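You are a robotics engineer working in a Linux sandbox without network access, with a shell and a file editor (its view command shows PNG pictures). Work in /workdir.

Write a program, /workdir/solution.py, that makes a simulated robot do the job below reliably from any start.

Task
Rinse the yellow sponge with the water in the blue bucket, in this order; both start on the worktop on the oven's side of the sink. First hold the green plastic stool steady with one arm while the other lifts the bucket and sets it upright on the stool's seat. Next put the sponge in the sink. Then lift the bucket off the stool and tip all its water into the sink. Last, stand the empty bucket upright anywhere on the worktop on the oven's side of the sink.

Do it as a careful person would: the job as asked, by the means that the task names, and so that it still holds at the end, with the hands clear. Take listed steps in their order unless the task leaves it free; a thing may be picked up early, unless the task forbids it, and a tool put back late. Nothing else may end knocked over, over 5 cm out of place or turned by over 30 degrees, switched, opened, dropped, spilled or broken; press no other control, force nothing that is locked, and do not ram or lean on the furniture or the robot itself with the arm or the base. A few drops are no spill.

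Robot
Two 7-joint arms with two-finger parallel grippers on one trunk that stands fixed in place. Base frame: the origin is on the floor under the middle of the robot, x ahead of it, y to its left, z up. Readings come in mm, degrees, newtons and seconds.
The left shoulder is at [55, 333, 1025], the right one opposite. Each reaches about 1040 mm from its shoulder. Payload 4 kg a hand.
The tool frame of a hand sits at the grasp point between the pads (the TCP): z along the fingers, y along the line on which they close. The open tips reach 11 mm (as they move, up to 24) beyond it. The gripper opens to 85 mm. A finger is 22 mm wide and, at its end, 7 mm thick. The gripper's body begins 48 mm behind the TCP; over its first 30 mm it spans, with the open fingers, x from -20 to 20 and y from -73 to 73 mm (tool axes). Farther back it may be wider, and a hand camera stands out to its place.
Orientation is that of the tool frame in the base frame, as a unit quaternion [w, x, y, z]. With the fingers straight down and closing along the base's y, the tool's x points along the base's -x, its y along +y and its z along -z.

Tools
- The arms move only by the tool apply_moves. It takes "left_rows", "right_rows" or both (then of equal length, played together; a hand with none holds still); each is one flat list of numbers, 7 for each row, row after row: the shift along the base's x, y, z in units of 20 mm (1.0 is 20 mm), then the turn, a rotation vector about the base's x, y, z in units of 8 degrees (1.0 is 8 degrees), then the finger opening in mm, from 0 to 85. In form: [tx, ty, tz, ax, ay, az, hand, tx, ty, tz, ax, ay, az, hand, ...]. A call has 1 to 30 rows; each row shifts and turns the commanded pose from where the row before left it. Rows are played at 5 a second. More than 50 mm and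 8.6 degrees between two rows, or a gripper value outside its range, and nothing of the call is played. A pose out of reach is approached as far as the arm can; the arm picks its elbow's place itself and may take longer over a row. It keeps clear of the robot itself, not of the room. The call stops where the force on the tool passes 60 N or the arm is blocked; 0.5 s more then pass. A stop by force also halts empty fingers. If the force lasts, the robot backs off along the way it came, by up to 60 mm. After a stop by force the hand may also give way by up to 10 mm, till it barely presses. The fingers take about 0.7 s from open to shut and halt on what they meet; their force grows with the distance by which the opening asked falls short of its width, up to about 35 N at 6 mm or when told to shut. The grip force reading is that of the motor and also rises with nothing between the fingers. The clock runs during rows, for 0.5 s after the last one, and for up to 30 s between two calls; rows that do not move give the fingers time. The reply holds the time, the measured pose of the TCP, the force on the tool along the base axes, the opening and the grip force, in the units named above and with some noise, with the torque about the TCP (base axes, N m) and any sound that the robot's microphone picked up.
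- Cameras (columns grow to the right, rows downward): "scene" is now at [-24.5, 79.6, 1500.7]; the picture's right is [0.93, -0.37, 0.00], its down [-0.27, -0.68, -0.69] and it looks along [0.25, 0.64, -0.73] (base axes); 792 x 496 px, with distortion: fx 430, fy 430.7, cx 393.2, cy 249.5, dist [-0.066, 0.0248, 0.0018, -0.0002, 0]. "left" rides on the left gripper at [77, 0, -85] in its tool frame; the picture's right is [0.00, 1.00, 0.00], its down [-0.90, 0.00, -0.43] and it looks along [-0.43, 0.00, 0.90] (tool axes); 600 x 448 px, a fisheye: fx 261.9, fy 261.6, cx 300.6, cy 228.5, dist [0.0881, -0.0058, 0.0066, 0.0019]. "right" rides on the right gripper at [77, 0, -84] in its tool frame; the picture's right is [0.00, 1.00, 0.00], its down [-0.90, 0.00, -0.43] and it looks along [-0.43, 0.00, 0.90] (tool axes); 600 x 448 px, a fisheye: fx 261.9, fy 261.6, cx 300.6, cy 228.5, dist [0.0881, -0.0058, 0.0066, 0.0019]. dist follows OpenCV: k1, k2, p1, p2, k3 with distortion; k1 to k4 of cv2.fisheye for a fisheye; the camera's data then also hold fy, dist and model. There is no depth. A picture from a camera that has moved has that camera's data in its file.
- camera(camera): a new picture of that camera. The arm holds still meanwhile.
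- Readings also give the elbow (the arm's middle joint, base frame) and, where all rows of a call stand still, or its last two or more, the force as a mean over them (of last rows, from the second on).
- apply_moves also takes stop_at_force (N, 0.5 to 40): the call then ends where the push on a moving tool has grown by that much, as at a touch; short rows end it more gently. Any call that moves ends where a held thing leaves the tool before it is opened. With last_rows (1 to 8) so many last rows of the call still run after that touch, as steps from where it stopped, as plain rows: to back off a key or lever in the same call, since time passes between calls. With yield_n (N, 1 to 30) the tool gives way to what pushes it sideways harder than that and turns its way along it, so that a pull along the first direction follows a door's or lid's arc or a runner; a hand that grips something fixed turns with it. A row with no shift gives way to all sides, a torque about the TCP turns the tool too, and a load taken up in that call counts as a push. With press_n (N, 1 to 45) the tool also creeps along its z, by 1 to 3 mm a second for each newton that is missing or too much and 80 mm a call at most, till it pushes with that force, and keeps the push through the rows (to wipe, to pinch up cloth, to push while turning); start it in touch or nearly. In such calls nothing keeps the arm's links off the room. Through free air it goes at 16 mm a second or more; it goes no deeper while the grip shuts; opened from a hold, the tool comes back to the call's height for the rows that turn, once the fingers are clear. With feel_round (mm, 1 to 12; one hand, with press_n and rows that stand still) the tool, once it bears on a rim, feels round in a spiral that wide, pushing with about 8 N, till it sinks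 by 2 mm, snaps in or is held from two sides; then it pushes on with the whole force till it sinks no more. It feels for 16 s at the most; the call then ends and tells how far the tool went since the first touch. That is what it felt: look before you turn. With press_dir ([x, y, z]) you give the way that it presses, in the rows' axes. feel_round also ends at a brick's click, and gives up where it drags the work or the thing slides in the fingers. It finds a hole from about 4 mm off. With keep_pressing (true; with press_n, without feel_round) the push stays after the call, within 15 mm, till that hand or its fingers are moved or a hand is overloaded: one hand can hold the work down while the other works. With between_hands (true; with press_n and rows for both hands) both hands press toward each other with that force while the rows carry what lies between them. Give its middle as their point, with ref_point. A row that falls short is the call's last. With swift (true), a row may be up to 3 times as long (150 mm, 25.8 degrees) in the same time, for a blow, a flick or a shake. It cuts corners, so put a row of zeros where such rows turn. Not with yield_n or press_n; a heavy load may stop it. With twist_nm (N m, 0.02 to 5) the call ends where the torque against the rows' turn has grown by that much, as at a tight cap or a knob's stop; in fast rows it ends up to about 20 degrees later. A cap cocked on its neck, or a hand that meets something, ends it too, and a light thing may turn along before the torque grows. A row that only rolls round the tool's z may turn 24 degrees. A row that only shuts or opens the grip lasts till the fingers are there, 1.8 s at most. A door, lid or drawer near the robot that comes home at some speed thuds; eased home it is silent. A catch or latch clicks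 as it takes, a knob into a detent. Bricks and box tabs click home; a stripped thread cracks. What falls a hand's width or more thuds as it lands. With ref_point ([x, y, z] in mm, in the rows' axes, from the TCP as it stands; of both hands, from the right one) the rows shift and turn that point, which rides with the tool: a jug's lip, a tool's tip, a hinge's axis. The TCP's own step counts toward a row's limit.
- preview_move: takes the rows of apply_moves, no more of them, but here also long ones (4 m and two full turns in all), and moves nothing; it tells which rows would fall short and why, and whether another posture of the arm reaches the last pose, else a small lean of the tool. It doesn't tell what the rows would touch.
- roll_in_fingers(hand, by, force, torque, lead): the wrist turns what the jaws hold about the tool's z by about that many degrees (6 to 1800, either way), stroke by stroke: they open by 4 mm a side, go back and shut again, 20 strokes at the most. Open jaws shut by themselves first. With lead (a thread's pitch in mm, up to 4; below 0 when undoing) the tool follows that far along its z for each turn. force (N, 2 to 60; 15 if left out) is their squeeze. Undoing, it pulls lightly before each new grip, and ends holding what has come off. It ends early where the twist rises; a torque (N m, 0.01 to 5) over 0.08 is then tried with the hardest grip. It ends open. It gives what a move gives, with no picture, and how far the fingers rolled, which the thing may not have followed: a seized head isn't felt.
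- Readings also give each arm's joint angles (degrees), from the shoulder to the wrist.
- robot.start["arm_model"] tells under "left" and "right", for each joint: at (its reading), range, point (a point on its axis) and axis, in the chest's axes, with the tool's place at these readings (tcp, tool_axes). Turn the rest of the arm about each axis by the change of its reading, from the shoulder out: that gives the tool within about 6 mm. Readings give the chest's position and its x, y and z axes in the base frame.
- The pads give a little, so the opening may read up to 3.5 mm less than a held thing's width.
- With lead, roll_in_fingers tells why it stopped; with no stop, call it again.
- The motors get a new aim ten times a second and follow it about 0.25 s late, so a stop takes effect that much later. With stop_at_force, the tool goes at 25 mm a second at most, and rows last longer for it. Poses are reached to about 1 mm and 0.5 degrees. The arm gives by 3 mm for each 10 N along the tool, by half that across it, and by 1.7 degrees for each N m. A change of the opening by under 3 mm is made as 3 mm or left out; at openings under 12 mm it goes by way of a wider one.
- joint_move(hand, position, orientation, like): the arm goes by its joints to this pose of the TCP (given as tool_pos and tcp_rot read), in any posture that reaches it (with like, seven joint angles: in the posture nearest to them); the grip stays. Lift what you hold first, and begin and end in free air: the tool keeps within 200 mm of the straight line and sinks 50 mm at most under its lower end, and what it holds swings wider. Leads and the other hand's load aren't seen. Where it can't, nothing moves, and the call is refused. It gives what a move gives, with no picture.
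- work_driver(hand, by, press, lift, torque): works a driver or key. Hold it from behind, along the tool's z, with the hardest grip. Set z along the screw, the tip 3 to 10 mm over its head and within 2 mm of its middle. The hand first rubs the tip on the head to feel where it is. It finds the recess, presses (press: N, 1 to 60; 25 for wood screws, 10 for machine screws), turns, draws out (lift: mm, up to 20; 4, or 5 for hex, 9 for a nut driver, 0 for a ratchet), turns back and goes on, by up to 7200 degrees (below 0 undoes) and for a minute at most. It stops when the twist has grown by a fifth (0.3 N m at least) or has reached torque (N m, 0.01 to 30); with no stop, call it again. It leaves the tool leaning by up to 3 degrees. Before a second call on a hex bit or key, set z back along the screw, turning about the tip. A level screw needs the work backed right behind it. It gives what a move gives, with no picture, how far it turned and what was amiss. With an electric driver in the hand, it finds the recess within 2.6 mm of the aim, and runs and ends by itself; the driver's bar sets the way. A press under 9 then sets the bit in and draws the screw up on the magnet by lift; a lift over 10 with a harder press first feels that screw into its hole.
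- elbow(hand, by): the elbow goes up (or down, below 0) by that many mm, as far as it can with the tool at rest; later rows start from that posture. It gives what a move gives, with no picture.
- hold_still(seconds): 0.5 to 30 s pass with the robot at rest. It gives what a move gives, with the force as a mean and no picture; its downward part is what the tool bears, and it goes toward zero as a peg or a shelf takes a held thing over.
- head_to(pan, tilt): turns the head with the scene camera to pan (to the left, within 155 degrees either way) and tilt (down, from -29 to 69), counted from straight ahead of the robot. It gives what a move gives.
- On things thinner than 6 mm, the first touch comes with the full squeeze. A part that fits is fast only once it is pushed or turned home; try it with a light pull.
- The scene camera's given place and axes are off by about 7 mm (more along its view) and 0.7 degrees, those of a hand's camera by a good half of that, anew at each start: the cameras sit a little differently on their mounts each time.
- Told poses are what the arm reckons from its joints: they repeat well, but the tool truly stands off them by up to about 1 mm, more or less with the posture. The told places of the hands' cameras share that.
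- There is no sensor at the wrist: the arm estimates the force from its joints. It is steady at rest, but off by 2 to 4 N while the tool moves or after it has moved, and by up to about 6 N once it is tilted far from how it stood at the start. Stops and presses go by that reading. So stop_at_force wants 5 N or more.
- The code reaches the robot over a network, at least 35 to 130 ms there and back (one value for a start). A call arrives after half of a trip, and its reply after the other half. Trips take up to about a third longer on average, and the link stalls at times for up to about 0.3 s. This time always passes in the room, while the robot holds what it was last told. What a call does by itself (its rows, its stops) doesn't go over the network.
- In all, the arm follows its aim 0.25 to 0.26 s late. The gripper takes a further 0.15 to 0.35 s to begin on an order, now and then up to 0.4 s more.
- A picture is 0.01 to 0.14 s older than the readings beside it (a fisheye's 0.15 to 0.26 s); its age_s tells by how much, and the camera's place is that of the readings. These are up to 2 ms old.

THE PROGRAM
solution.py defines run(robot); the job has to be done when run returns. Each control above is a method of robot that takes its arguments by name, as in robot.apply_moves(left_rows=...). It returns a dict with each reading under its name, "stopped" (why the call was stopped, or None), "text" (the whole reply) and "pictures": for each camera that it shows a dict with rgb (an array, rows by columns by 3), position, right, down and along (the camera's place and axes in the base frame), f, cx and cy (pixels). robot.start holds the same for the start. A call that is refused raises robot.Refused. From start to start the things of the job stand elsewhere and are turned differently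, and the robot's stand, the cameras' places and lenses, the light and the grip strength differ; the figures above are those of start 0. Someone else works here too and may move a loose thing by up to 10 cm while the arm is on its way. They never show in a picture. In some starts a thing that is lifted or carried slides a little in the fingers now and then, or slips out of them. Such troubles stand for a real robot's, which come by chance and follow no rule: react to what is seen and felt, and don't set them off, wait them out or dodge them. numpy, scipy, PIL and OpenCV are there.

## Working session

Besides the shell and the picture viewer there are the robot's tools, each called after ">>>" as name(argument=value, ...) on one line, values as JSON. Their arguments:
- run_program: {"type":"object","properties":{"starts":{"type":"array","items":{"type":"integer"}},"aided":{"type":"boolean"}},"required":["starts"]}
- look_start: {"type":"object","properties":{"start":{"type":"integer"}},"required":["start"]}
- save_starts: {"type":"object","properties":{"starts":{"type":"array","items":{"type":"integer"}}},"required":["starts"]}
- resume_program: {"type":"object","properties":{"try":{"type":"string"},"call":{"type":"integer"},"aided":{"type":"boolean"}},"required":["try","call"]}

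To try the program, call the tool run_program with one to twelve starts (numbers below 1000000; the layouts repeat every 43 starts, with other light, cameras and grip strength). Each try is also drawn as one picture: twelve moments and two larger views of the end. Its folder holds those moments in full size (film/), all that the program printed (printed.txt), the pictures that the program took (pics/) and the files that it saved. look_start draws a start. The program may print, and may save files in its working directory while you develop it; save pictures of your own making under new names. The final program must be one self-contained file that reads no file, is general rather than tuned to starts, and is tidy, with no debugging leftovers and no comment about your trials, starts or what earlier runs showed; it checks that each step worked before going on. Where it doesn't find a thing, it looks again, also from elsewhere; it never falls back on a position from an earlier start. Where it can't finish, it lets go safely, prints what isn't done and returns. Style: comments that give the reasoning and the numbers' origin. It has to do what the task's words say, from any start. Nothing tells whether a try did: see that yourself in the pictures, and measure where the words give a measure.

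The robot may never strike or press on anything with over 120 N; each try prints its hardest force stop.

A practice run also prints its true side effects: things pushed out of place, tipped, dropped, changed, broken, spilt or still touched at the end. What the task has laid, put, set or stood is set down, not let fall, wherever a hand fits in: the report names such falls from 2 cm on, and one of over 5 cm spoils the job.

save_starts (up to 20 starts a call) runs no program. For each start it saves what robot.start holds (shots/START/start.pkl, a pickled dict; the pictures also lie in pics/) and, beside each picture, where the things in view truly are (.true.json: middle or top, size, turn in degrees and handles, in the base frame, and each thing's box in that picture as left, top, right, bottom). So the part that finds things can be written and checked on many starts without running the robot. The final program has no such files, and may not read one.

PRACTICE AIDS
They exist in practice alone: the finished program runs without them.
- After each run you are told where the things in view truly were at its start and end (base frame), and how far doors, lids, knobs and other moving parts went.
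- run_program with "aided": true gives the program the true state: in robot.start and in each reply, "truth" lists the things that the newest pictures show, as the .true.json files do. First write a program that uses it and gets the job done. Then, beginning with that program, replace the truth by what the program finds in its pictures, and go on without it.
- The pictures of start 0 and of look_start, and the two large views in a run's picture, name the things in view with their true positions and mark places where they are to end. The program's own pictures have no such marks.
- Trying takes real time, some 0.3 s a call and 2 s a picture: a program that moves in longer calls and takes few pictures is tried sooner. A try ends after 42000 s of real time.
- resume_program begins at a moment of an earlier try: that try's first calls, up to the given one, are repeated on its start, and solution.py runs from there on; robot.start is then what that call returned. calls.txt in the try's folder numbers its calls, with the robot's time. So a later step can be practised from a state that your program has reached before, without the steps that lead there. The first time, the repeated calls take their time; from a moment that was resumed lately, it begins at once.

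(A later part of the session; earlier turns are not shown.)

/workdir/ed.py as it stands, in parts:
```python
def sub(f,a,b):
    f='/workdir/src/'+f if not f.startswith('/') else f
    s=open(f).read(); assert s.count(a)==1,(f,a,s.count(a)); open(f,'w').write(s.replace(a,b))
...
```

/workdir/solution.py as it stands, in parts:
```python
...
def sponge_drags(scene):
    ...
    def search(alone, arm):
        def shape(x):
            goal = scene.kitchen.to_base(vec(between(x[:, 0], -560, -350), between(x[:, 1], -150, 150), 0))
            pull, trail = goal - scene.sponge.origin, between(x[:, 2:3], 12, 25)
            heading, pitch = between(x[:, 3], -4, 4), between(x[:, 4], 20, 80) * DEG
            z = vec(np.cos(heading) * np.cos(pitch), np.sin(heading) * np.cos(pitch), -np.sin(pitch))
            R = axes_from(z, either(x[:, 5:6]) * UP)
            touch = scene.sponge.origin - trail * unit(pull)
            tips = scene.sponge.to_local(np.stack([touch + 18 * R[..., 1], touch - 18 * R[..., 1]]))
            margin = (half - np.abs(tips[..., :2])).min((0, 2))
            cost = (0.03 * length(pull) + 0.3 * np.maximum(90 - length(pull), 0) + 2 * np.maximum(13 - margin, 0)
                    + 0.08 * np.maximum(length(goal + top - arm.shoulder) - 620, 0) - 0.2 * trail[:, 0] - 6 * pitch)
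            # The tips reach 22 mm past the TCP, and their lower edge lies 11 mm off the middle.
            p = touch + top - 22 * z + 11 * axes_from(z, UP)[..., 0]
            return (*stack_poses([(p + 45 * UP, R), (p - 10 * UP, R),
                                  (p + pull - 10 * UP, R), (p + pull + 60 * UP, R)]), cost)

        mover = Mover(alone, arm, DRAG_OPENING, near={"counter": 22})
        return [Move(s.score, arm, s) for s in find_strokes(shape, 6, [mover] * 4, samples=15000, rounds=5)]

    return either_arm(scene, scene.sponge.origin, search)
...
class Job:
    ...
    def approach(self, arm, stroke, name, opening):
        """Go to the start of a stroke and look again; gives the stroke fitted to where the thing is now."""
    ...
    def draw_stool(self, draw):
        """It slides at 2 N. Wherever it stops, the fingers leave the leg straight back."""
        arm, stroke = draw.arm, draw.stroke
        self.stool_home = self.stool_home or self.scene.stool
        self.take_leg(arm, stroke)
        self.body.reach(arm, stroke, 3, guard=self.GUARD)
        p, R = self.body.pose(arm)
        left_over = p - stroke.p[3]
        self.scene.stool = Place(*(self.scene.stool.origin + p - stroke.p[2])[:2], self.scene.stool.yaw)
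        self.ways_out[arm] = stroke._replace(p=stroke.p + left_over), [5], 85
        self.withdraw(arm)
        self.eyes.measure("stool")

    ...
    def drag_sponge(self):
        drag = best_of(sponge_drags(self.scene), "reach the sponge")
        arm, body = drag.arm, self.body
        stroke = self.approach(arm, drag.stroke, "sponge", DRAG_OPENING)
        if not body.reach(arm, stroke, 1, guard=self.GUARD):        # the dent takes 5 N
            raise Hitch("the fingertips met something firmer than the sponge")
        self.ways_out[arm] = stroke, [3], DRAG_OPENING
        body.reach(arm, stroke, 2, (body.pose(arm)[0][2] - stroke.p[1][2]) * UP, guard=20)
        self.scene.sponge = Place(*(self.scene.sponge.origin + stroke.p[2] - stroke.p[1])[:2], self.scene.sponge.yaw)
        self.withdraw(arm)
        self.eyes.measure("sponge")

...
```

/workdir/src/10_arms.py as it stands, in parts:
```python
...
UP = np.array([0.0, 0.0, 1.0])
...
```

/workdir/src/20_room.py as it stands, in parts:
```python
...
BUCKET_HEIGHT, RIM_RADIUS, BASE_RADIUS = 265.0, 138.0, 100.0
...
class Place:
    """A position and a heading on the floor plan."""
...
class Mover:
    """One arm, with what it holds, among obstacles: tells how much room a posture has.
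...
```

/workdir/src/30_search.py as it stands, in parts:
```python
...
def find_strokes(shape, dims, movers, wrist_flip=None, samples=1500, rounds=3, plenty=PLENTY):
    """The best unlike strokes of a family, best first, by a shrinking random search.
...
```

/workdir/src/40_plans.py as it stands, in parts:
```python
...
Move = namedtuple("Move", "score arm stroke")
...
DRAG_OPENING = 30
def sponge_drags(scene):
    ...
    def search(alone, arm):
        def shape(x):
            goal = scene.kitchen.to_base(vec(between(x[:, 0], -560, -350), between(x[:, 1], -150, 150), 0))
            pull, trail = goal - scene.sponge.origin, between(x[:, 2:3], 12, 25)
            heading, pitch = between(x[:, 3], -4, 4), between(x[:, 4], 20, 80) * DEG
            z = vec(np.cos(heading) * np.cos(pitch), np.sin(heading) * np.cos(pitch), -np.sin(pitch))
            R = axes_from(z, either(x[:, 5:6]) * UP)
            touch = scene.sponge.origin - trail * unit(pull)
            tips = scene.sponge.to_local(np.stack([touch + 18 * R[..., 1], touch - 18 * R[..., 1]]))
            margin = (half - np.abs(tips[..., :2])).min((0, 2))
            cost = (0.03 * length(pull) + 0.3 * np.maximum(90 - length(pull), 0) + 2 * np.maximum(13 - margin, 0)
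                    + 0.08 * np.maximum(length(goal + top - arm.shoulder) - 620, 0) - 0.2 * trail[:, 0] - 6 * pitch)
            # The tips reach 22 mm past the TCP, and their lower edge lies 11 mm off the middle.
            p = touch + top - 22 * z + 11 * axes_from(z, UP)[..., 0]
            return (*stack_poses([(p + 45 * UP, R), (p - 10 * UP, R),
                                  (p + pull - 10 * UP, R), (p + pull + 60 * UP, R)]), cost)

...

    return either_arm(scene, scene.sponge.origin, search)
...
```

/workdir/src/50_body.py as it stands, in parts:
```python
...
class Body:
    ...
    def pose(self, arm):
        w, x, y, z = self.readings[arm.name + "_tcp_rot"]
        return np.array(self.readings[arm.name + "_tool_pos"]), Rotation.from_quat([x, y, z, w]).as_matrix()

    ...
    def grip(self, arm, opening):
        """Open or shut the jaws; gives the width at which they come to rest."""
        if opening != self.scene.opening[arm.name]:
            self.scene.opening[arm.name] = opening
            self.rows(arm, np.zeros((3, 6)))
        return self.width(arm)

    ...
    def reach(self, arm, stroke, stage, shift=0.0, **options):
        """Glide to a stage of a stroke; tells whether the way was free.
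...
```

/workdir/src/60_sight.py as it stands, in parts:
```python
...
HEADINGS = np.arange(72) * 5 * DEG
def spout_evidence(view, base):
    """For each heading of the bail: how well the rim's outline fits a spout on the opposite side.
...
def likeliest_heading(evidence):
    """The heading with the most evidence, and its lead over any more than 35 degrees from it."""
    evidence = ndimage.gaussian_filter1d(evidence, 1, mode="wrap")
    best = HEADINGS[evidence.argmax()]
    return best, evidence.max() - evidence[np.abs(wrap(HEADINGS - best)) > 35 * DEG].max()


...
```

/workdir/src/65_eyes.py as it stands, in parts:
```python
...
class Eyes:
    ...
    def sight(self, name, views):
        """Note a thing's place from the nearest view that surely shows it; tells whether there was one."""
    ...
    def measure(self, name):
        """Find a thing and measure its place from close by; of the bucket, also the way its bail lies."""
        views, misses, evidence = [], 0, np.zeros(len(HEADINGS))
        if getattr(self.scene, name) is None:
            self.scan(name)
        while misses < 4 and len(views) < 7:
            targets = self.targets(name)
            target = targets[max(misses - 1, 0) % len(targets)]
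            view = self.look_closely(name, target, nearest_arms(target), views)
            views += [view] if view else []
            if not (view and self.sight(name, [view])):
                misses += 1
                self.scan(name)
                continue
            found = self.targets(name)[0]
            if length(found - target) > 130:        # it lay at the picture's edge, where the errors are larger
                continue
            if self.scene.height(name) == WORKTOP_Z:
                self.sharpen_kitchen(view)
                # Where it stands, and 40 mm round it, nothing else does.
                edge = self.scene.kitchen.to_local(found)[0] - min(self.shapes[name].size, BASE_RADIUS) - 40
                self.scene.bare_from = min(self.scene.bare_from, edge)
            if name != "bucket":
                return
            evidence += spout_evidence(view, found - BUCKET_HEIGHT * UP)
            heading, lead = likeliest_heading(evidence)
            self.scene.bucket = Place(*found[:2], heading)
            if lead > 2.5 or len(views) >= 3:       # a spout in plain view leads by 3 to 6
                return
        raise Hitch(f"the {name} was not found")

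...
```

```bash
cd /workdir && ls runs | tail -15; grep -h STOPPED runs/02*/log.txt runs/01[89]*/log.txt | cut -c1-220 | sed 's/#[0-9]*//' | sort | uniq -c | sort -rn | head -20; cat t34.py; cat t2.py
```

```text
020_start28
020_start29
020_start30
020_start42
020_start8
021_start29
021_start44
021_start47
021_start48
021_start56
021_start70
021_start74
021_start80
021_start84
022_start47
      3        joint_move STOPPED stopped (right hand): the arm was blocked; the commanded pose is now the measured one []
      1        joint_move STOPPED stopped (right hand): the arm was blocked (upper arm on something outside); the commanded pose is now the measured one []
      1        hold_still STOPPED stopped (right hand): the arm was blocked; the commanded pose is now the measured one []
      1        apply_moves STOPPED None ["right hand out of reach, approached as far as the arm can: row 1 (row 1: the arm can't take that pose from this posture; short by 0.0 mm and 4.0 degrees)"]
      1        apply_moves STOPPED None ["right hand out of reach, approached as far as the arm can: row 1 (row 1: the arm can't take that pose from this posture; short by 0.0 mm and 3.0 degrees)"]
      1        apply_moves STOPPED None ["left hand out of reach, approached as far as the arm can: row 1 (row 1: the arm can't take that pose from this posture; short by 0.0 mm and 3.0 degrees)"]
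from dev import *
sc=true_scene(5); sc.kitchen=Place(599,231,270.2*DEG); sc.bucket=Place(521,698,205*DEG); sc.stool=Place(118,624,4*DEG)
for name,s in (('meas',sc),('true',true_scene(5))):
    alone=s.without_arms()
    print(name,[(a.name[0],i,f,round(L[0].score)) for a in ARMS.values() for i,g in enumerate(RIM_GRIPS) for f in (1,-1) if (L:=bucket_lifts(alone,a,g,f))])
    grips=[(a,g,f) for a in ARMS.values() for g in RIM_GRIPS for f in (1,-1) if any(l.score>10 for l in bucket_lifts(alone,a,g,f))]
    fixed=[alone.solids(ARMS["left"])[n] for n in ("robot","counter","kitchen")]
    for shift in np.concatenate([ring(r,0,16) for r in (90,140,190,240)]):
        if all(so.distance(s.stool.to_base(STOOL_OUTLINE)+sh*shift).min()>18*sh for so in fixed for sh in (.3,.6,1)):
            there=replace(alone,stool=Place(*(s.stool.origin+shift)[:2],s.stool.yaw))
            best=max([x.score for a,g,f in grips for x in seat_landings(there,a,g,f)],default=-99)
            if best>0: print('  ',shift[:2],round(best),[round(x.room) for x in seat_presses(there,ARMS['right'])[:2]],[round(x.room) for x in leg_grips(there,ARMS['right'])[:2]])
from dev import *
import sys
def hs(H):
    if not H: return 'NO HOLD'
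    h=H[0]; a,b=h.chain.strokes
    return '%s %s sc %d ease %d room %d grip %d rooms %d %d sc %d %d'%(h.arm.name,'press' if h.pressing else 'leg',h.score,h.ease,h.stroke.room,RIM_GRIPS.index(h.chain.grip),a.room,b.room,a.score,b.score)
for s in map(int,sys.argv[1:]):
    sc=true_scene(s); sc.bare_from=min(-610,sc.kitchen.to_local(sc.bucket.origin)[0]-140); t=time.time(); H=stool_holds(sc); print(s,fam(s),hs(H),'%.0fs'%(time.time()-t),flush=True)
    for k in range(2):
        if H and H[0].ease>0: break
        d=next(easing_draws(sc),None)
        if d:
            m=d.stroke.p[3]-d.stroke.p[2]; home=sc.stool; sc.stool=Place(*(home.origin+m)[:2],home.yaw); H=stool_holds(sc); B=stool_draws(sc,home)
            print('   shift',m[:2],d.arm.name,round(d.score),B and round(B[0].score),hs(H),'%.0fs'%(time.time()-t),flush=True)
        elif not H:
            c,r=next(bucket_relays(sc)); a,b=(c.grip.standing(k.p[1],k.R[1]) for k in c.strokes); sc.bucket=Place(*b.origin[:2],sc.bucket.yaw+b.yaw-a.yaw); H=stool_holds(sc)
            print('   relay',sc.kitchen.to_local(b.origin)[:2],round(c.score),hs(H),'%.0fs'%(time.time()-t),flush=True)
        else: break
    if not H: continue
    c=H[0].chain; a,b=c.strokes; g=c.grip; t=time.time()
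    P=g.standing(b.p[1],b.R[1]); P=Place(*P.origin[:2],sc.bucket.yaw+P.yaw-g.standing(a.p[1],a.R[1]).yaw)
    sc.bucket,sc.bucket_z=P,SEAT_Z; aim=sc.kitchen.origin
    for c,r in routed(sc,pour_chains(replace(sc,sponge=None)),alone=True):
        aim=stream_point(c.grip,c.strokes[1]); print('   pour',c.arm.name,'%d grip %d'%(c.score,RIM_GRIPS.index(c.grip)),[round(k.room) for k in c.strokes],[round(k.score) for k in c.strokes],'%.0fs'%(time.time()-t),sc.kitchen.to_local(aim)[:2],end=' | '); break
    else: print('   NO POUR',end=' | ')
    if sc.sponge:
        sc.bare_from=min(sc.bare_from,sc.kitchen.to_local(sc.sponge.origin)[0]-87)
        t=time.time()
        for k in range(3):
            C=sponge_chains(sc,aim)
            if C: c=C[0]; print(c.arm.name,'sponge %d'%c.score,[round(k.room) for k in c.strokes],'miss %d'%length((c.strokes[1].p[-1]-aim)[:2]),end=' ')
            if C and C[0].score>5: break
            D=sponge_drags(sc)
            if not D: print('NO DRAG'); break
            d=D[0].stroke; m=d.p[2]-d.p[1]; print('DRAG',D[0].arm.name,round(d.room),round(d.score),m[:2],end=' '); sc.sponge=Place(*(sc.sponge.origin+m)[:2],sc.sponge.yaw)
        print('%.0fs'%(time.time()-t),end='')
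    print(flush=True)grep: runs/01[89]*/log.txt: No such file or directory
```

```bash
cd /workdir && cut -c1-200 runs/021_start48/log.txt | head -120
```

```text
   #0 sight bucket hand True [516, 684] y0 910.0 [h265 seen 558 stray 0.00 firm 88] [h265 seen 271 stray 0.00 firm 31]
   #0 sight stool hand True [139, 599] y5 0.0 [h450 seen 566 stray 0.00 firm 48] [h450 seen 383 stray 0.00 firm 33] [h450 seen 913 stray 0.00 firm 138]
   kitchen [599, 231] 270.3 None
   bucket [516, 684] y0 stool [139, 599] y5
   #3 sight bucket hand True [522, 698] y0 err [4, 2] 145 910.0 [h265 seen 293 stray 0.00 firm 75]
   kitchen [597, 231] 270.5 ('err', [4, 3])
   heading 135 lead 0.1
   #8 sight bucket hand True [522, 696] y135 err [4, 0] -80 910.0 [h265 seen 311 stray 0.00 firm 100]
   kitchen [597, 230] 270.6 ('err', [4, 2])
   heading 175 lead 1.6
   #13 sight bucket hand True [521, 698] y175 err [3, 2] -39 910.0 [h265 seen 421 stray 0.00 firm 127]
   kitchen [599, 231] 270.2 ('err', [6, 3])
   heading 205 lead 3.6
  41.0 #13 measured bucket [521, 698] y205 err [3, 2] -9 | b [518, 696, 1042] y-145 t0 st [125, 613] 95 sp [837, 604, 926]
   #19 sight stool hand True [118, 624] y4 err [-7, 11] 0 0.0 [h450 seen 532 stray 0.01 firm 68]
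  54.4 #19 measured stool [118, 624] y4 err [-7, 11] 0 | b [518, 696, 1042] y-145 t0 st [125, 613] 95 sp [837, 604, 926]
   PLAN hold 10s ('right', 'press', 1, 'ease -11', 'left sc -19 rooms [40, 4] scores [-8, -11] grip 8')
  85.2 #20  grip 0 F [-1.3, 0.0, -0.9] w 0.0 q [59, 46, 17, 27, 134, -49, -157] | b [518, 696, 1042] y-145 t0 st [125, 613] 95 sp [837, 604, 926]
   no route 1s
Hitch: no route leads to the stool.
  88.0 #21 == let_go | b [518, 696, 1042] y-145 t0 st [125, 613] 95 sp [837, 604, 926]
   #26 sight bucket hand True [521, 702] y205 err [3, 6] -9 910.0 [h265 seen 298 stray 0.00 firm 84]
   kitchen [596, 230] 270.7 ('err', [3, 2])
   heading 270 lead 0.0
   #29 sight bucket hand True [527, 689] y270 err [9, -7] 55 910.0 [h265 seen 488 stray 0.00 firm 76]
   kitchen [597, 230] 270.6 ('err', [4, 2])
   heading 150 lead 0.5
   #32 sight bucket head True [529, 685] y150 err [11, -11] -65 910.0 [h265 seen 620 stray 0.00 firm 117]
   #35 sight bucket head True [529, 684] y150 err [11, -12] -65 910.0 [h265 seen 642 stray 0.00 firm 121]
   #38 sight bucket head True [528, 684] y150 err [10, -12] -65 910.0 [h265 seen 624 stray 0.00 firm 122]
   #43 sight bucket hand False None 910.0 
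   #46 sight bucket head True [529, 685] y150 err [11, -11] -65 910.0 [h265 seen 583 stray 0.00 firm 110]
Hitch: the bucket was not found.
 122.9 #46 == let_go | b [518, 696, 1042] y-145 t0 st [125, 613] 95 sp [837, 604, 926]
   #50 sight bucket hand True [524, 694] y150 err [6, -2] -65 910.0 [h265 seen 478 stray 0.00 firm 108]
   kitchen [596, 229] 270.7 ('err', [3, 1])
   heading 205 lead 0.0
   #53 sight bucket hand True [526, 699] y205 err [8, 3] -9 910.0 [h265 seen 304 stray 0.00 firm 51]
   kitchen [596, 230] 270.7 ('err', [3, 2])
   heading 210 lead 1.5
   #56 sight bucket head True [529, 682] y210 err [11, -14] -4 910.0 [h265 seen 514 stray 0.00 firm 111]
   #59 sight bucket head True [529, 684] y210 err [11, -12] -4 910.0 [h265 seen 526 stray 0.00 firm 103]
   #64 sight bucket hand True [525, 695] y210 err [7, -1] -4 910.0 [h265 seen 378 stray 0.00 firm 89]
   kitchen [596, 231] 270.7 ('err', [3, 3])
   heading 210 lead 0.6
 155.6 #64 measured bucket [525, 695] y210 err [7, -1] -4 | b [518, 696, 1042] y-145 t0 st [125, 613] 95 sp [837, 604, 926]
   #70 sight stool hand True [133, 613] y5 err [8, 0] 0 0.0 [h450 seen 458 stray 0.00 firm 62]
 167.4 #70 measured stool [133, 613] y5 err [8, 0] 0 | b [518, 696, 1042] y-145 t0 st [125, 613] 95 sp [837, 604, 926]
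   PLAN hold 6s []
   PLAN draw 1s [-140, 0, 0] ('left', 35)
   PLAN hold 16s ('right', 'press', 30, 'ease 26', 'left sc 18 rooms [40, 40] scores [31, 29] grip 7')
      REFUSED joint_move it found no way there; nothing moved
 209.2 #72  STRAYED want [70, 58, 19, 31, 49, -8, -36] F [-0.9, -1.1, -0.6] w 85.1 q [62, 59, -14, 30, -12, -4, 53] | b [518, 696, 1042] y-145 t0 st [125, 613] 95 sp [837, 604, 926]
 209.2 #72  NOT AT off [292, 88, 478] 81.3 deg T [0.48, -0.58, -0.34] stopped None | clock: 209.2 F [-0.9, -1.1, -0.6] w 85.1 q [62, 59, -14, 30, -12, -4, 53] | b [518, 696, 1042] y-145 t0 st [125, 61
   #76 recheck stool [132, 611] y4 err [7, -2] 0 [h450 seen 702 stray 0.24 firm 102]
 225.3 #77  reach 2 14 free off [0, 0, 0] F [-0.2, 1.5, 1.3] w 85.1 q [-160, 119, -3, 73, -27, 36, 4] | b [518, 696, 1042] y-145 t0 st [125, 613] 95 sp [837, 604, 926]
 227.6 #78  grip 0 F [1.8, 0.4, 3.2] w 55.7 q [-158, 119, -3, 72, -27, 37, 2] | b [518, 696, 1042] y-145 t0 st [128, 613] 95 sp [837, 604, 926]
 229.0 #79  reach 3 14 TOUCH off [129, 0, 0] F [-0.8, 2.3, 1.3] w 53.2 q [-159, 119, -2, 70, -27, 39, 2] | b [518, 696, 1042] y-145 t0 st [119, 613] 95 sp [837, 604, 926]
 232.9 #81  reach 5  free off [0, -1, -1] F [-0.7, -0.2, 0.4] w 85.1 q [-162, 107, 1, 76, -26, 46, 2] | b [518, 696, 1042] y-145 t0 st [121, 614] 95 sp [837, 604, 926]
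   #85 sight stool hand True [113, 625] y5 err [-8, 11] 0 0.0 [h450 seen 496 stray 0.00 firm 59]
 240.3 #85 measured stool [113, 625] y5 err [-8, 11] 0 | b [518, 696, 1042] y-145 t0 st [121, 614] 95 sp [837, 604, 926]
 240.3 #85 == draw_stool | b [518, 696, 1042] y-145 t0 st [121, 614] 95 sp [837, 604, 926]
   PLAN hold 8s ('right', 'press', 0, 'ease -19', 'left sc -20 rooms [40, 4] scores [30, -20] grip 7')
 269.2 #86  grip 0 F [1.2, -0.9, -0.9] w 0.0 q [81, 72, 14, 32, 152, -58, -110] | b [518, 696, 1042] y-145 t0 st [121, 614] 95 sp [837, 604, 926]
   no route 1s
Hitch: no route leads to the stool.
 271.9 #87 == let_go | b [518, 696, 1042] y-145 t0 st [121, 614] 95 sp [837, 604, 926]
   #92 sight bucket hand True [523, 697] y210 err [5, 1] -4 910.0 [h265 seen 278 stray 0.00 firm 71]
   kitchen [596, 229] 270.7 ('err', [3, 1])
   heading 225 lead 0.3
   #97 sight bucket hand True [525, 694] y225 err [7, -2] 9 910.0 [h265 seen 370 stray 0.00 firm 91]
   kitchen [596, 229] 270.7 ('err', [3, 1])
   heading 225 lead 0.2
   #100 sight bucket head True [531, 679] y225 err [13, -17] 9 910.0 [h265 seen 612 stray 0.00 firm 93]
   #103 sight bucket head True [531, 680] y225 err [13, -16] 9 910.0 [h265 seen 608 stray 0.00 firm 97]
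   #106 sight bucket hand True [524, 689] y225 err [6, -7] 9 910.0 [h265 seen 398 stray 0.00 firm 74]
   kitchen [596, 229] 270.7 ('err', [3, 1])
   heading 220 lead 1.4
 300.1 #106 measured bucket [524, 689] y220 err [6, -7] 4 | b [518, 696, 1042] y-145 t0 st [121, 614] 95 sp [837, 604, 926]
   #111 sight stool hand True [131, 628] y5 err [10, 14] 0 0.0 [h450 seen 906 stray 0.00 firm 116]
 314.2 #111 measured stool [131, 628] y5 err [10, 14] 0 | b [518, 696, 1042] y-145 t0 st [121, 614] 95 sp [837, 604, 926]
   PLAN hold 8s []
   #114 sight sponge head False None 910.0 
   #117 sight sponge head False None 910.0 
   #121 sight sponge hand False None 910.0 [h32 seen 91 stray 0.00 firm 5] [h65 seen 69 stray 0.00 firm 5] [h95 seen 83 stray 0.00 firm 11]
   #124 sight sponge head False None 910.0 
   #127 sight sponge head False None 910.0 
   #131 sight sponge hand True [835, 603] y37 err [-2, -1] 910.0 [h32 seen 164 stray 0.00 firm 22] [h65 seen 96 stray 0.00 firm 2] [h95 seen 105 stray 0.00 firm 1]
   #135 sight sponge hand True [835, 605] y32 err [-2, 1] 910.0 [h32 seen 240 stray 0.00 firm 42] [h65 seen 76 stray 0.37 firm 11] [h95 seen 92 stray 0.29 firm 17]
   kitchen [597, 229] 270.6 ('err', [4, 1])
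 365.8 #135 measured sponge [835, 605] y32 err [-2, 1] | b [518, 696, 1042] y-145 t0 st [121, 614] 95 sp [837, 604, 926]
   #140 recheck bucket [530, 686] y220 err [12, -10] 4 [h265 seen 500 stray 0.00 firm 67]
 376.6 #141  reach 0  free off [0, 0, 0] F [-1.7, 1.1, 1.3] w 60.5 q [-4, 46, 32, 19, 16, 94, -45] | b [518, 696, 1042] y-145 t0 st [121, 614] 95 sp [837, 604, 926]
 380.6 #142  reach 1 14 free off [-1, 1, 3] F [-0.9, 1.0, 6.7] w 60.5 q [3, 40, 33, 50, 19, 73, -55] | b [518, 696, 1042] y-145 t0 st [121, 614] 95 sp [837, 604, 926]
 382.9 #143  grip 0 F [-1.8, 0.6, 5.5] w 12.1 q [3, 40, 33, 50, 19, 73, -54] | b [531, 685, 1042] y-143 t0 st [121, 614] 95 sp [837, 604, 926]
 384.7 #144  reach 2  free off [1, -1, -2] F [-3.4, 0.8, -2.7] w 12.3 q [5, 22, 35, 70, 20, 57, -60] | b [494, 695, 1064] y-144 t14 st [121, 614] 95 sp [837, 604, 926]
 386.6 #145  reach 3  free off [0, 1, 1] F [-0.7, 0.2, -1.6] w 12.3 q [3, 6, 36, 87, 19, 43, -62] | b [453, 707, 1076] y-146 t29 st [121, 614] 95 sp [837, 604, 926]
 388.1 #146  reach 4  free off [3, -1, 0] F [0.1, 1.7, -9.6] w 9.9 q [2, 6, 36, 78, 15, 50, -57] | b [489, 706, 1117] y-150 t40 st [121, 614] 95 sp [837, 604, 926]
 389.2 #147  weight 11.4 F [-2.5, 2.1, -11.4] w 9.7 q [1, 6, 36, 77, 14, 52, -55] | b [480, 707, 1118] y-149 t38 st [121, 614] 95 sp [837, 604, 926]
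 389.2 #147 == lift_bucket | b [480, 707, 1118] y-149 t38 st [121, 614] 95 sp [837, 604, 926]
   carry route 6 stops, rooms min [141, 54, 53] ends [205, 55, 72] [152, 55, 75] 0s
      REFUSED joint_move it found no way there; nothing moved
 394.7 #149  STRAYED want [33, 11, 103, 79, -26, 55, -12] F [-1.6, -0.9, -8.7] w 9.9 q [-3, 0, 50, 78, -1, 52, -30] | b [370, 782, 1135] y-150 t38 st [121, 614] 95 sp [837, 604, 926]
 394.7 #149  NOT AT off [59, 107, 19] 10.0 deg T [-0.42, -0.08, -0.07] stopped None | clock: 394.7 F [-1.6, -0.9, -8.7] w 9.9 q [-3, 0, 50, 78, -1, 52, -30] | b [370, 782, 1135] y-150 t38 st [121, 614
   carry route 4 stops, rooms min [141, 35, 48] ends [190, 74, 73] [152, 55, 75] 0s
 403.3 #154  weight 8.6 F [-3.1, 1.0, -8.6] w 9.7 q [49, 26, 147, 96, -54, 76, 23] | b [316, 682, 1117] y-161 t38 st [121, 614] 95 sp [837, 604, 926]
 405.9 #155  reach 3 7 TOUCH off [0, 0, 3] F [-1.7, -0.5, -5.8] w 9.7 q [49, 28, 146, 103, -56, 72, 28] | b [316, 681, 1078] y-161 t38 st [121, 614] 95 sp [837, 604, 926]
 411.0 #156  reach 2 18 free off [0, 0, 7] F [-2.0, 1.0, -0.3] w 9.9 q [46, 43, 132, 98, -53, 70, 16] | b [372, 653, 1071] y-157 t22 st [121, 614] 95 sp [837, 604, 926]
 417.3 #157  reach 1 18 free off [0, -1, 4] F [0.2, 2.5, 0.8] w 12.1 q [50, 43, 106, 92, -29, 56, -10] | b [411, 629, 1043] y-158 t0 st [121, 614] 95 sp [837, 604, 926]
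 418.5 #158  reach 1 14 TOUCH off [0, 1, 4] F [0.1, 0.7, -1.1] w 12.1 q [50, 44, 106, 92, -28, 56, -10] | b [410, 629, 1043] y-157 t0 st [121, 614] 95 sp [837, 604, 926]
 422.2 #160  reach 0  free off [0, 1, 0] F [-0.5, -0.4, 1.0] w 60.7 q [47, 40, 107, 77, -24, 69, -13] | b [410, 628, 1042] y-157 t0 st [121, 614] 95 sp [837, 604, 926]
 423.8 #161 == set_bucket_down | b [410, 628, 1042] y-157 t0 st [121, 614] 95 sp [837, 604, 926]
   #164 sight bucket hand True [413, 633] y-27 err [3, 5] 129 910.0 [h265 seen 291 stray 0.00 firm 82]
   kitchen [596, 228] 270.7 ('err', [3, 0])
   heading 195 lead 0.1
   #168 sight bucket hand True [416, 629] y195 err [6, 1] -8 910.0 [h265 seen 297 stray 0.00 firm 55]
   kitchen [597, 229] 270.6 ('err', [4, 1])
   heading 200 lead 2.4
   #171 sight bucket hand True [413, 630] y200 err [3, 2] -3 910.0 [h265 seen 283 stray 0.00 firm 66]
   kitchen [597, 228] 270.6 ('err', [4, 0])
```

```bash
cd /workdir && cat ed.py
python3 - <<'E'
from ed import *
# 1. measure
sub('65_eyes.py','''        views, misses, evidence = [], 0, np.zeros(len(HEADINGS))
''','''        views, misses, spouts = [], 0, []
''')
sub('65_eyes.py','''            if not (view and self.sight(name, [view])):
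                misses += 1
''','''            if not (view and self.sight(name, [view])):
                if spouts:      # the place is measured; this view was only to settle the heading
                    return
                misses += 1
''')
sub('65_eyes.py','''            evidence += spout_evidence(view, found - BUCKET_HEIGHT * UP)
            heading, lead = likeliest_heading(evidence)
            self.scene.bucket = Place(*found[:2], heading)
            if lead > 2.5 or len(views) >= 3:       # a spout in plain view leads by 3 to 6
''','''            spouts.append(spout_evidence(view, found - BUCKET_HEIGHT * UP))
            heading, lead = likeliest_heading(sum(spouts))
            self.scene.bucket = Place(*found[:2], heading)
            if lead > 2.5 or len(spouts) == 3:      # a spout in plain view leads by 3.5 or more
''')
# 2. drag
sub('70_job.py','''        stroke = self.approach(arm, drag.stroke, "sponge", DRAG_OPENING)
''','''        stroke = self.approach(arm, drag.stroke, "sponge", 85)      # half-shut jaws would hide it
        self.ways_out[arm] = stroke, [0], DRAG_OPENING
        body.grip(arm, DRAG_OPENING)
''')
sub('40_plans.py','''        mover = Mover(alone, arm, DRAG_OPENING, near={"counter": 22})
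        return [Move(s.score, arm, s) for s in find_strokes(shape, 6, [mover] * 4, samples=15000, rounds=5)]
''','''        movers = [Mover(alone, arm, opening, near={"counter": 22}) for opening in [85] + [DRAG_OPENING] * 3]
        return [Move(s.score, arm, s) for s in find_strokes(shape, 6, movers, samples=15000, rounds=5)]
''')
# 4. draw
sub('70_job.py','''        self.body.reach(arm, stroke, 3, guard=self.GUARD)
        p, R = self.body.pose(arm)
        left_over''','''        any(self.body.reach(arm, stroke, 3, guard=20) for _ in range(3))
        p = self.body.pose(arm)[0]
        left_over''')
sub('70_job.py','''"""It slides at 2 N. Wherever it stops''','''"""It slides at 2 N, but its feet may catch. Wherever it stops''')
E
grep -n "pour\b\|== pour\|weight\|STOPPED\|REFUSED" runs/021_start47/log.txt | cut -c1-190 | sed -n 1,60p
```

```text
def sub(f,a,b):
    f='/workdir/src/'+f if not f.startswith('/') else f
    s=open(f).read(); assert s.count(a)==1,(f,a,s.count(a)); open(f,'w').write(s.replace(a,b))
def span(f,a,b,new):
    f='/workdir/src/'+f; s=open(f).read(); i=s.index(a); j=s.index(b,i) if b else len(s); open(f,'w').write(s[:i]+new+s[j:])
26: 133.1 #33  weight -12.4 F [-1.1, 2.3, 12.4] w 0.0 q [70, 108, 3, 32, 88, -43, 128] | b [713, -150, 1042] y-25 t0 st [187, -615] 69
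35: 162.8 #48  weight 11.7 F [0.1, -0.1, -11.7] w 8.4 q [-7, 42, -49, 21, 14, 89, -10] | b [731, -203, 1118] y-31 t38 st [187, -615] 69 sp [963, -170, 926]
38: 178.9 #54  weight 11.9 F [-0.6, 0.7, -11.9] w 8.4 q [-97, 61, -41, 80, 14, 84, 102] | b [249, -701, 661] y8 t37 st [187, -615] 69 sp [963, -170, 926]
58:   PLAN pour 4s right sc 27 rooms [40, 40, 40] scores [39, 35, 39] grip 5
68:   PLAN pour 4s right sc 28 rooms [40, 40, 40] scores [39, 36, 40] grip 5
98:   PLAN pour 6s right sc 26 rooms [37, 40, 40] scores [36, 35, 39] grip 5
106: 402.0 #151  weight 13.6 F [-1.5, -0.2, -13.6] w 9.2 q [80, -57, 142, 89, 16, 82, 109] | b [221, -667, 653] y10 t38 st [187, -615] 69 sp [780, -532, 756]
109:      REFUSED joint_move it found no way there; nothing moved
111: 416.8 #156  weight 9.0 F [-0.4, 0.7, -9.0] w 10.0 q [55, 17, 72, 70, -42, 74, 2] | b [611, -223, 1088] y-50 t40 st [187, -615] 69 sp [780, -532, 756]
112: 421.6 #158  weight 13.4 F [0.2, 0.1, -13.4] w 10.8 q [8, 25, 37, 58, -60, 79, 7] | b [705, -261, 1092] y-52 t50 st [187, -615] 69 sp [780, -532, 756]
113: 424.7 #160  weight 11.7 F [0.6, -1.1, -11.7] w 11.6 q [-10, 42, 28, 38, -79, 84, 1] | b [804, -284, 1092] y-54 t58 st [187, -615] 69 sp [780, -532, 756]
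114: 426.8 #161  weight 13.1 F [1.1, -0.2, -13.1] w 11.6 q [-10, 42, 28, 37, -79, 84, 0] | b [803, -283, 1092] y-54 t58 st [187, -615] 69 sp [780, -532, 756]
115: 429.9 #163  weight 12.8 F [-0.4, 0.5, -12.8] w 12.4 q [-14, 45, 32, 44, -96, 89, 5] | b [805, -283, 1093] y-63 t70 st [187, -615] 69 sp [780, -532, 756]
116: 432.0 #164  weight 12.5 F [0.8, -1.2, -12.5] w 12.4 q [-14, 45, 32, 44, -96, 89, 5] | b [805, -282, 1093] y-63 t70 st [187, -615] 69 sp [780, -532, 756]
117: 434.1 #165  weight 12.3 F [1.0, -0.9, -12.3] w 12.4 q [-14, 45, 32, 44, -96, 89, 5] | b [805, -282, 1094] y-63 t70 st [187, -615] 69 sp [780, -532, 756]
118: 436.3 #166  weight 12.3 F [1.0, -0.8, -12.3] w 12.4 q [-14, 45, 32, 44, -96, 89, 5] | b [805, -282, 1094] y-63 t70 st [187, -615] 69 sp [780, -532, 756]
119:      #167 joint_move STOPPED stopped (right hand): the arm was blocked; the commanded pose is now the measured one []
121: 440.6 #169  weight 6.5 F [0.3, 0.6, -6.5] w 11.6 q [-14, 45, 32, 45, -96, 90, 5] | b [805, -280, 1095] y-70 t73 st [187, -615] 69 sp [780, -532, 756]
123: 446.7 #172  weight 6.3 F [0.3, 0.5, -6.3] w 9.6 q [-4, 37, 15, 22, -46, 100, 14] | b [708, -260, 1109] y-22 t40 st [187, -615] 69 sp [780, -532, 756]
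139:   PLAN pour 2s right sc 27 rooms [40, 40, 40] scores [38, 34, 39] grip 5
147: 508.7 #201  weight 7.1 F [-0.4, 0.9, -7.1] w 8.0 q [0, 39, 26, 19, -57, 102, 13] | b [715, -239, 1119] y-16 t37 st [187, -615] 69 sp [780, -532, 756]
150: 513.3 #203  weight 7.1 F [-0.5, 0.4, -7.1] w 8.0 q [23, 5, 39, 75, -40, 88, 32] | b [525, -267, 1101] y-16 t36 st [187, -615] 69 sp [780, -532, 756]
151: 517.1 #205  weight 7.0 F [-0.3, 0.2, -7.0] w 8.0 q [-13, 26, 14, 52, -57, 97, 22] | b [624, -273, 1103] y-31 t54 st [187, -615] 69 sp [780, -532, 756]
152: 520.5 #207  weight 5.7 F [-1.4, 0.8, -5.7] w 8.0 q [-21, 48, 11, 23, -74, 100, 2] | b [723, -272, 1108] y-49 t68 st [187, -615] 69 sp [780, -532, 756]
153: 522.6 #208  weight 6.6 F [-0.1, -0.2, -6.6] w 8.0 q [-21, 48, 11, 23, -74, 100, 3] | b [724, -272, 1108] y-49 t68 st [187, -615] 69 sp [780, -532, 756]
154: 525.4 #210  weight 4.8 F [0.1, 0.6, -4.8] w 8.4 q [-23, 49, 17, 33, -88, 97, 4] | b [749, -268, 1114] y-71 t81 st [187, -615] 69 sp [780, -532, 756]
155: 527.5 #211  weight 4.3 F [0.1, 0.6, -4.3] w 8.4 q [-23, 49, 17, 33, -88, 97, 4] | b [749, -268, 1115] y-71 t81 st [187, -615] 69 sp [780, -532, 756]
156: 529.7 #212  weight 4.0 F [0.2, 0.7, -4.0] w 8.4 q [-23, 49, 17, 33, -88, 97, 4] | b [749, -268, 1115] y-71 t81 st [187, -615] 69 sp [780, -532, 756]
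157: 531.8 #213  weight 4.1 F [0.1, 0.7, -4.1] w 8.4 q [-23, 49, 17, 33, -88, 97, 4] | b [749, -268, 1115] y-71 t81 st [187, -615] 69 sp [780, -532, 756]
158: 534.4 #215  weight 3.1 F [-0.2, 0.5, -3.1] w 8.4 q [-28, 54, 16, 38, -98, 96, 4] | b [774, -305, 1116] y-96 t94 st [187, -615] 69 sp [780, -532, 756]
159: 536.6 #216  weight 3.1 F [-0.3, 0.4, -3.1] w 8.4 q [-28, 54, 16, 38, -98, 96, 4] | b [774, -305, 1116] y-96 t94 st [187, -615] 69 sp [780, -532, 756]
160:      REFUSED joint_move it found no way there; nothing moved
161: 541.4 #218  weight 3.1 F [1.5, 1.2, -3.1] w 8.4 q [-38, 63, 9, 34, -105, 96, 1] | b [787, -399, 1129] y-120 t108 st [187, -615] 69 sp [780, -532, 756]
162: 543.5 #219  weight 3.1 F [1.6, 1.1, -3.1] w 8.4 q [-38, 63, 9, 34, -105, 96, 1] | b [787, -399, 1129] y-120 t108 st [187, -615] 69 sp [780, -532, 756]
163: 555.3 #225  weight 3.1 F [-0.4, 0.6, -3.1] w 8.0 q [26, 6, 43, 75, -42, 88, 32] | b [528, -269, 1101] y-16 t35 st [187, -615] 69 sp [780, -532, 756]
164: 556.6 #226  weight 3.1 F [-0.4, 0.6, -3.1] w 8.0 q [26, 6, 43, 75, -42, 88, 32] | b [528, -269, 1101] y-16 t35 st [187, -615] 69 sp [780, -532, 756]
165: 556.6 #226 == pour | b [528, -269, 1101] y-16 t35 st [187, -615] 69 sp [780, -532, 756]
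167: 560.3 #228  weight 3.4 F [0.7, -0.2, -3.4] w 8.0 q [14, 32, 51, 39, -60, 92, 11] | b [711, -294, 1121] y-35 t35 st [187, -615] 69 sp [780, -532, 756]
```

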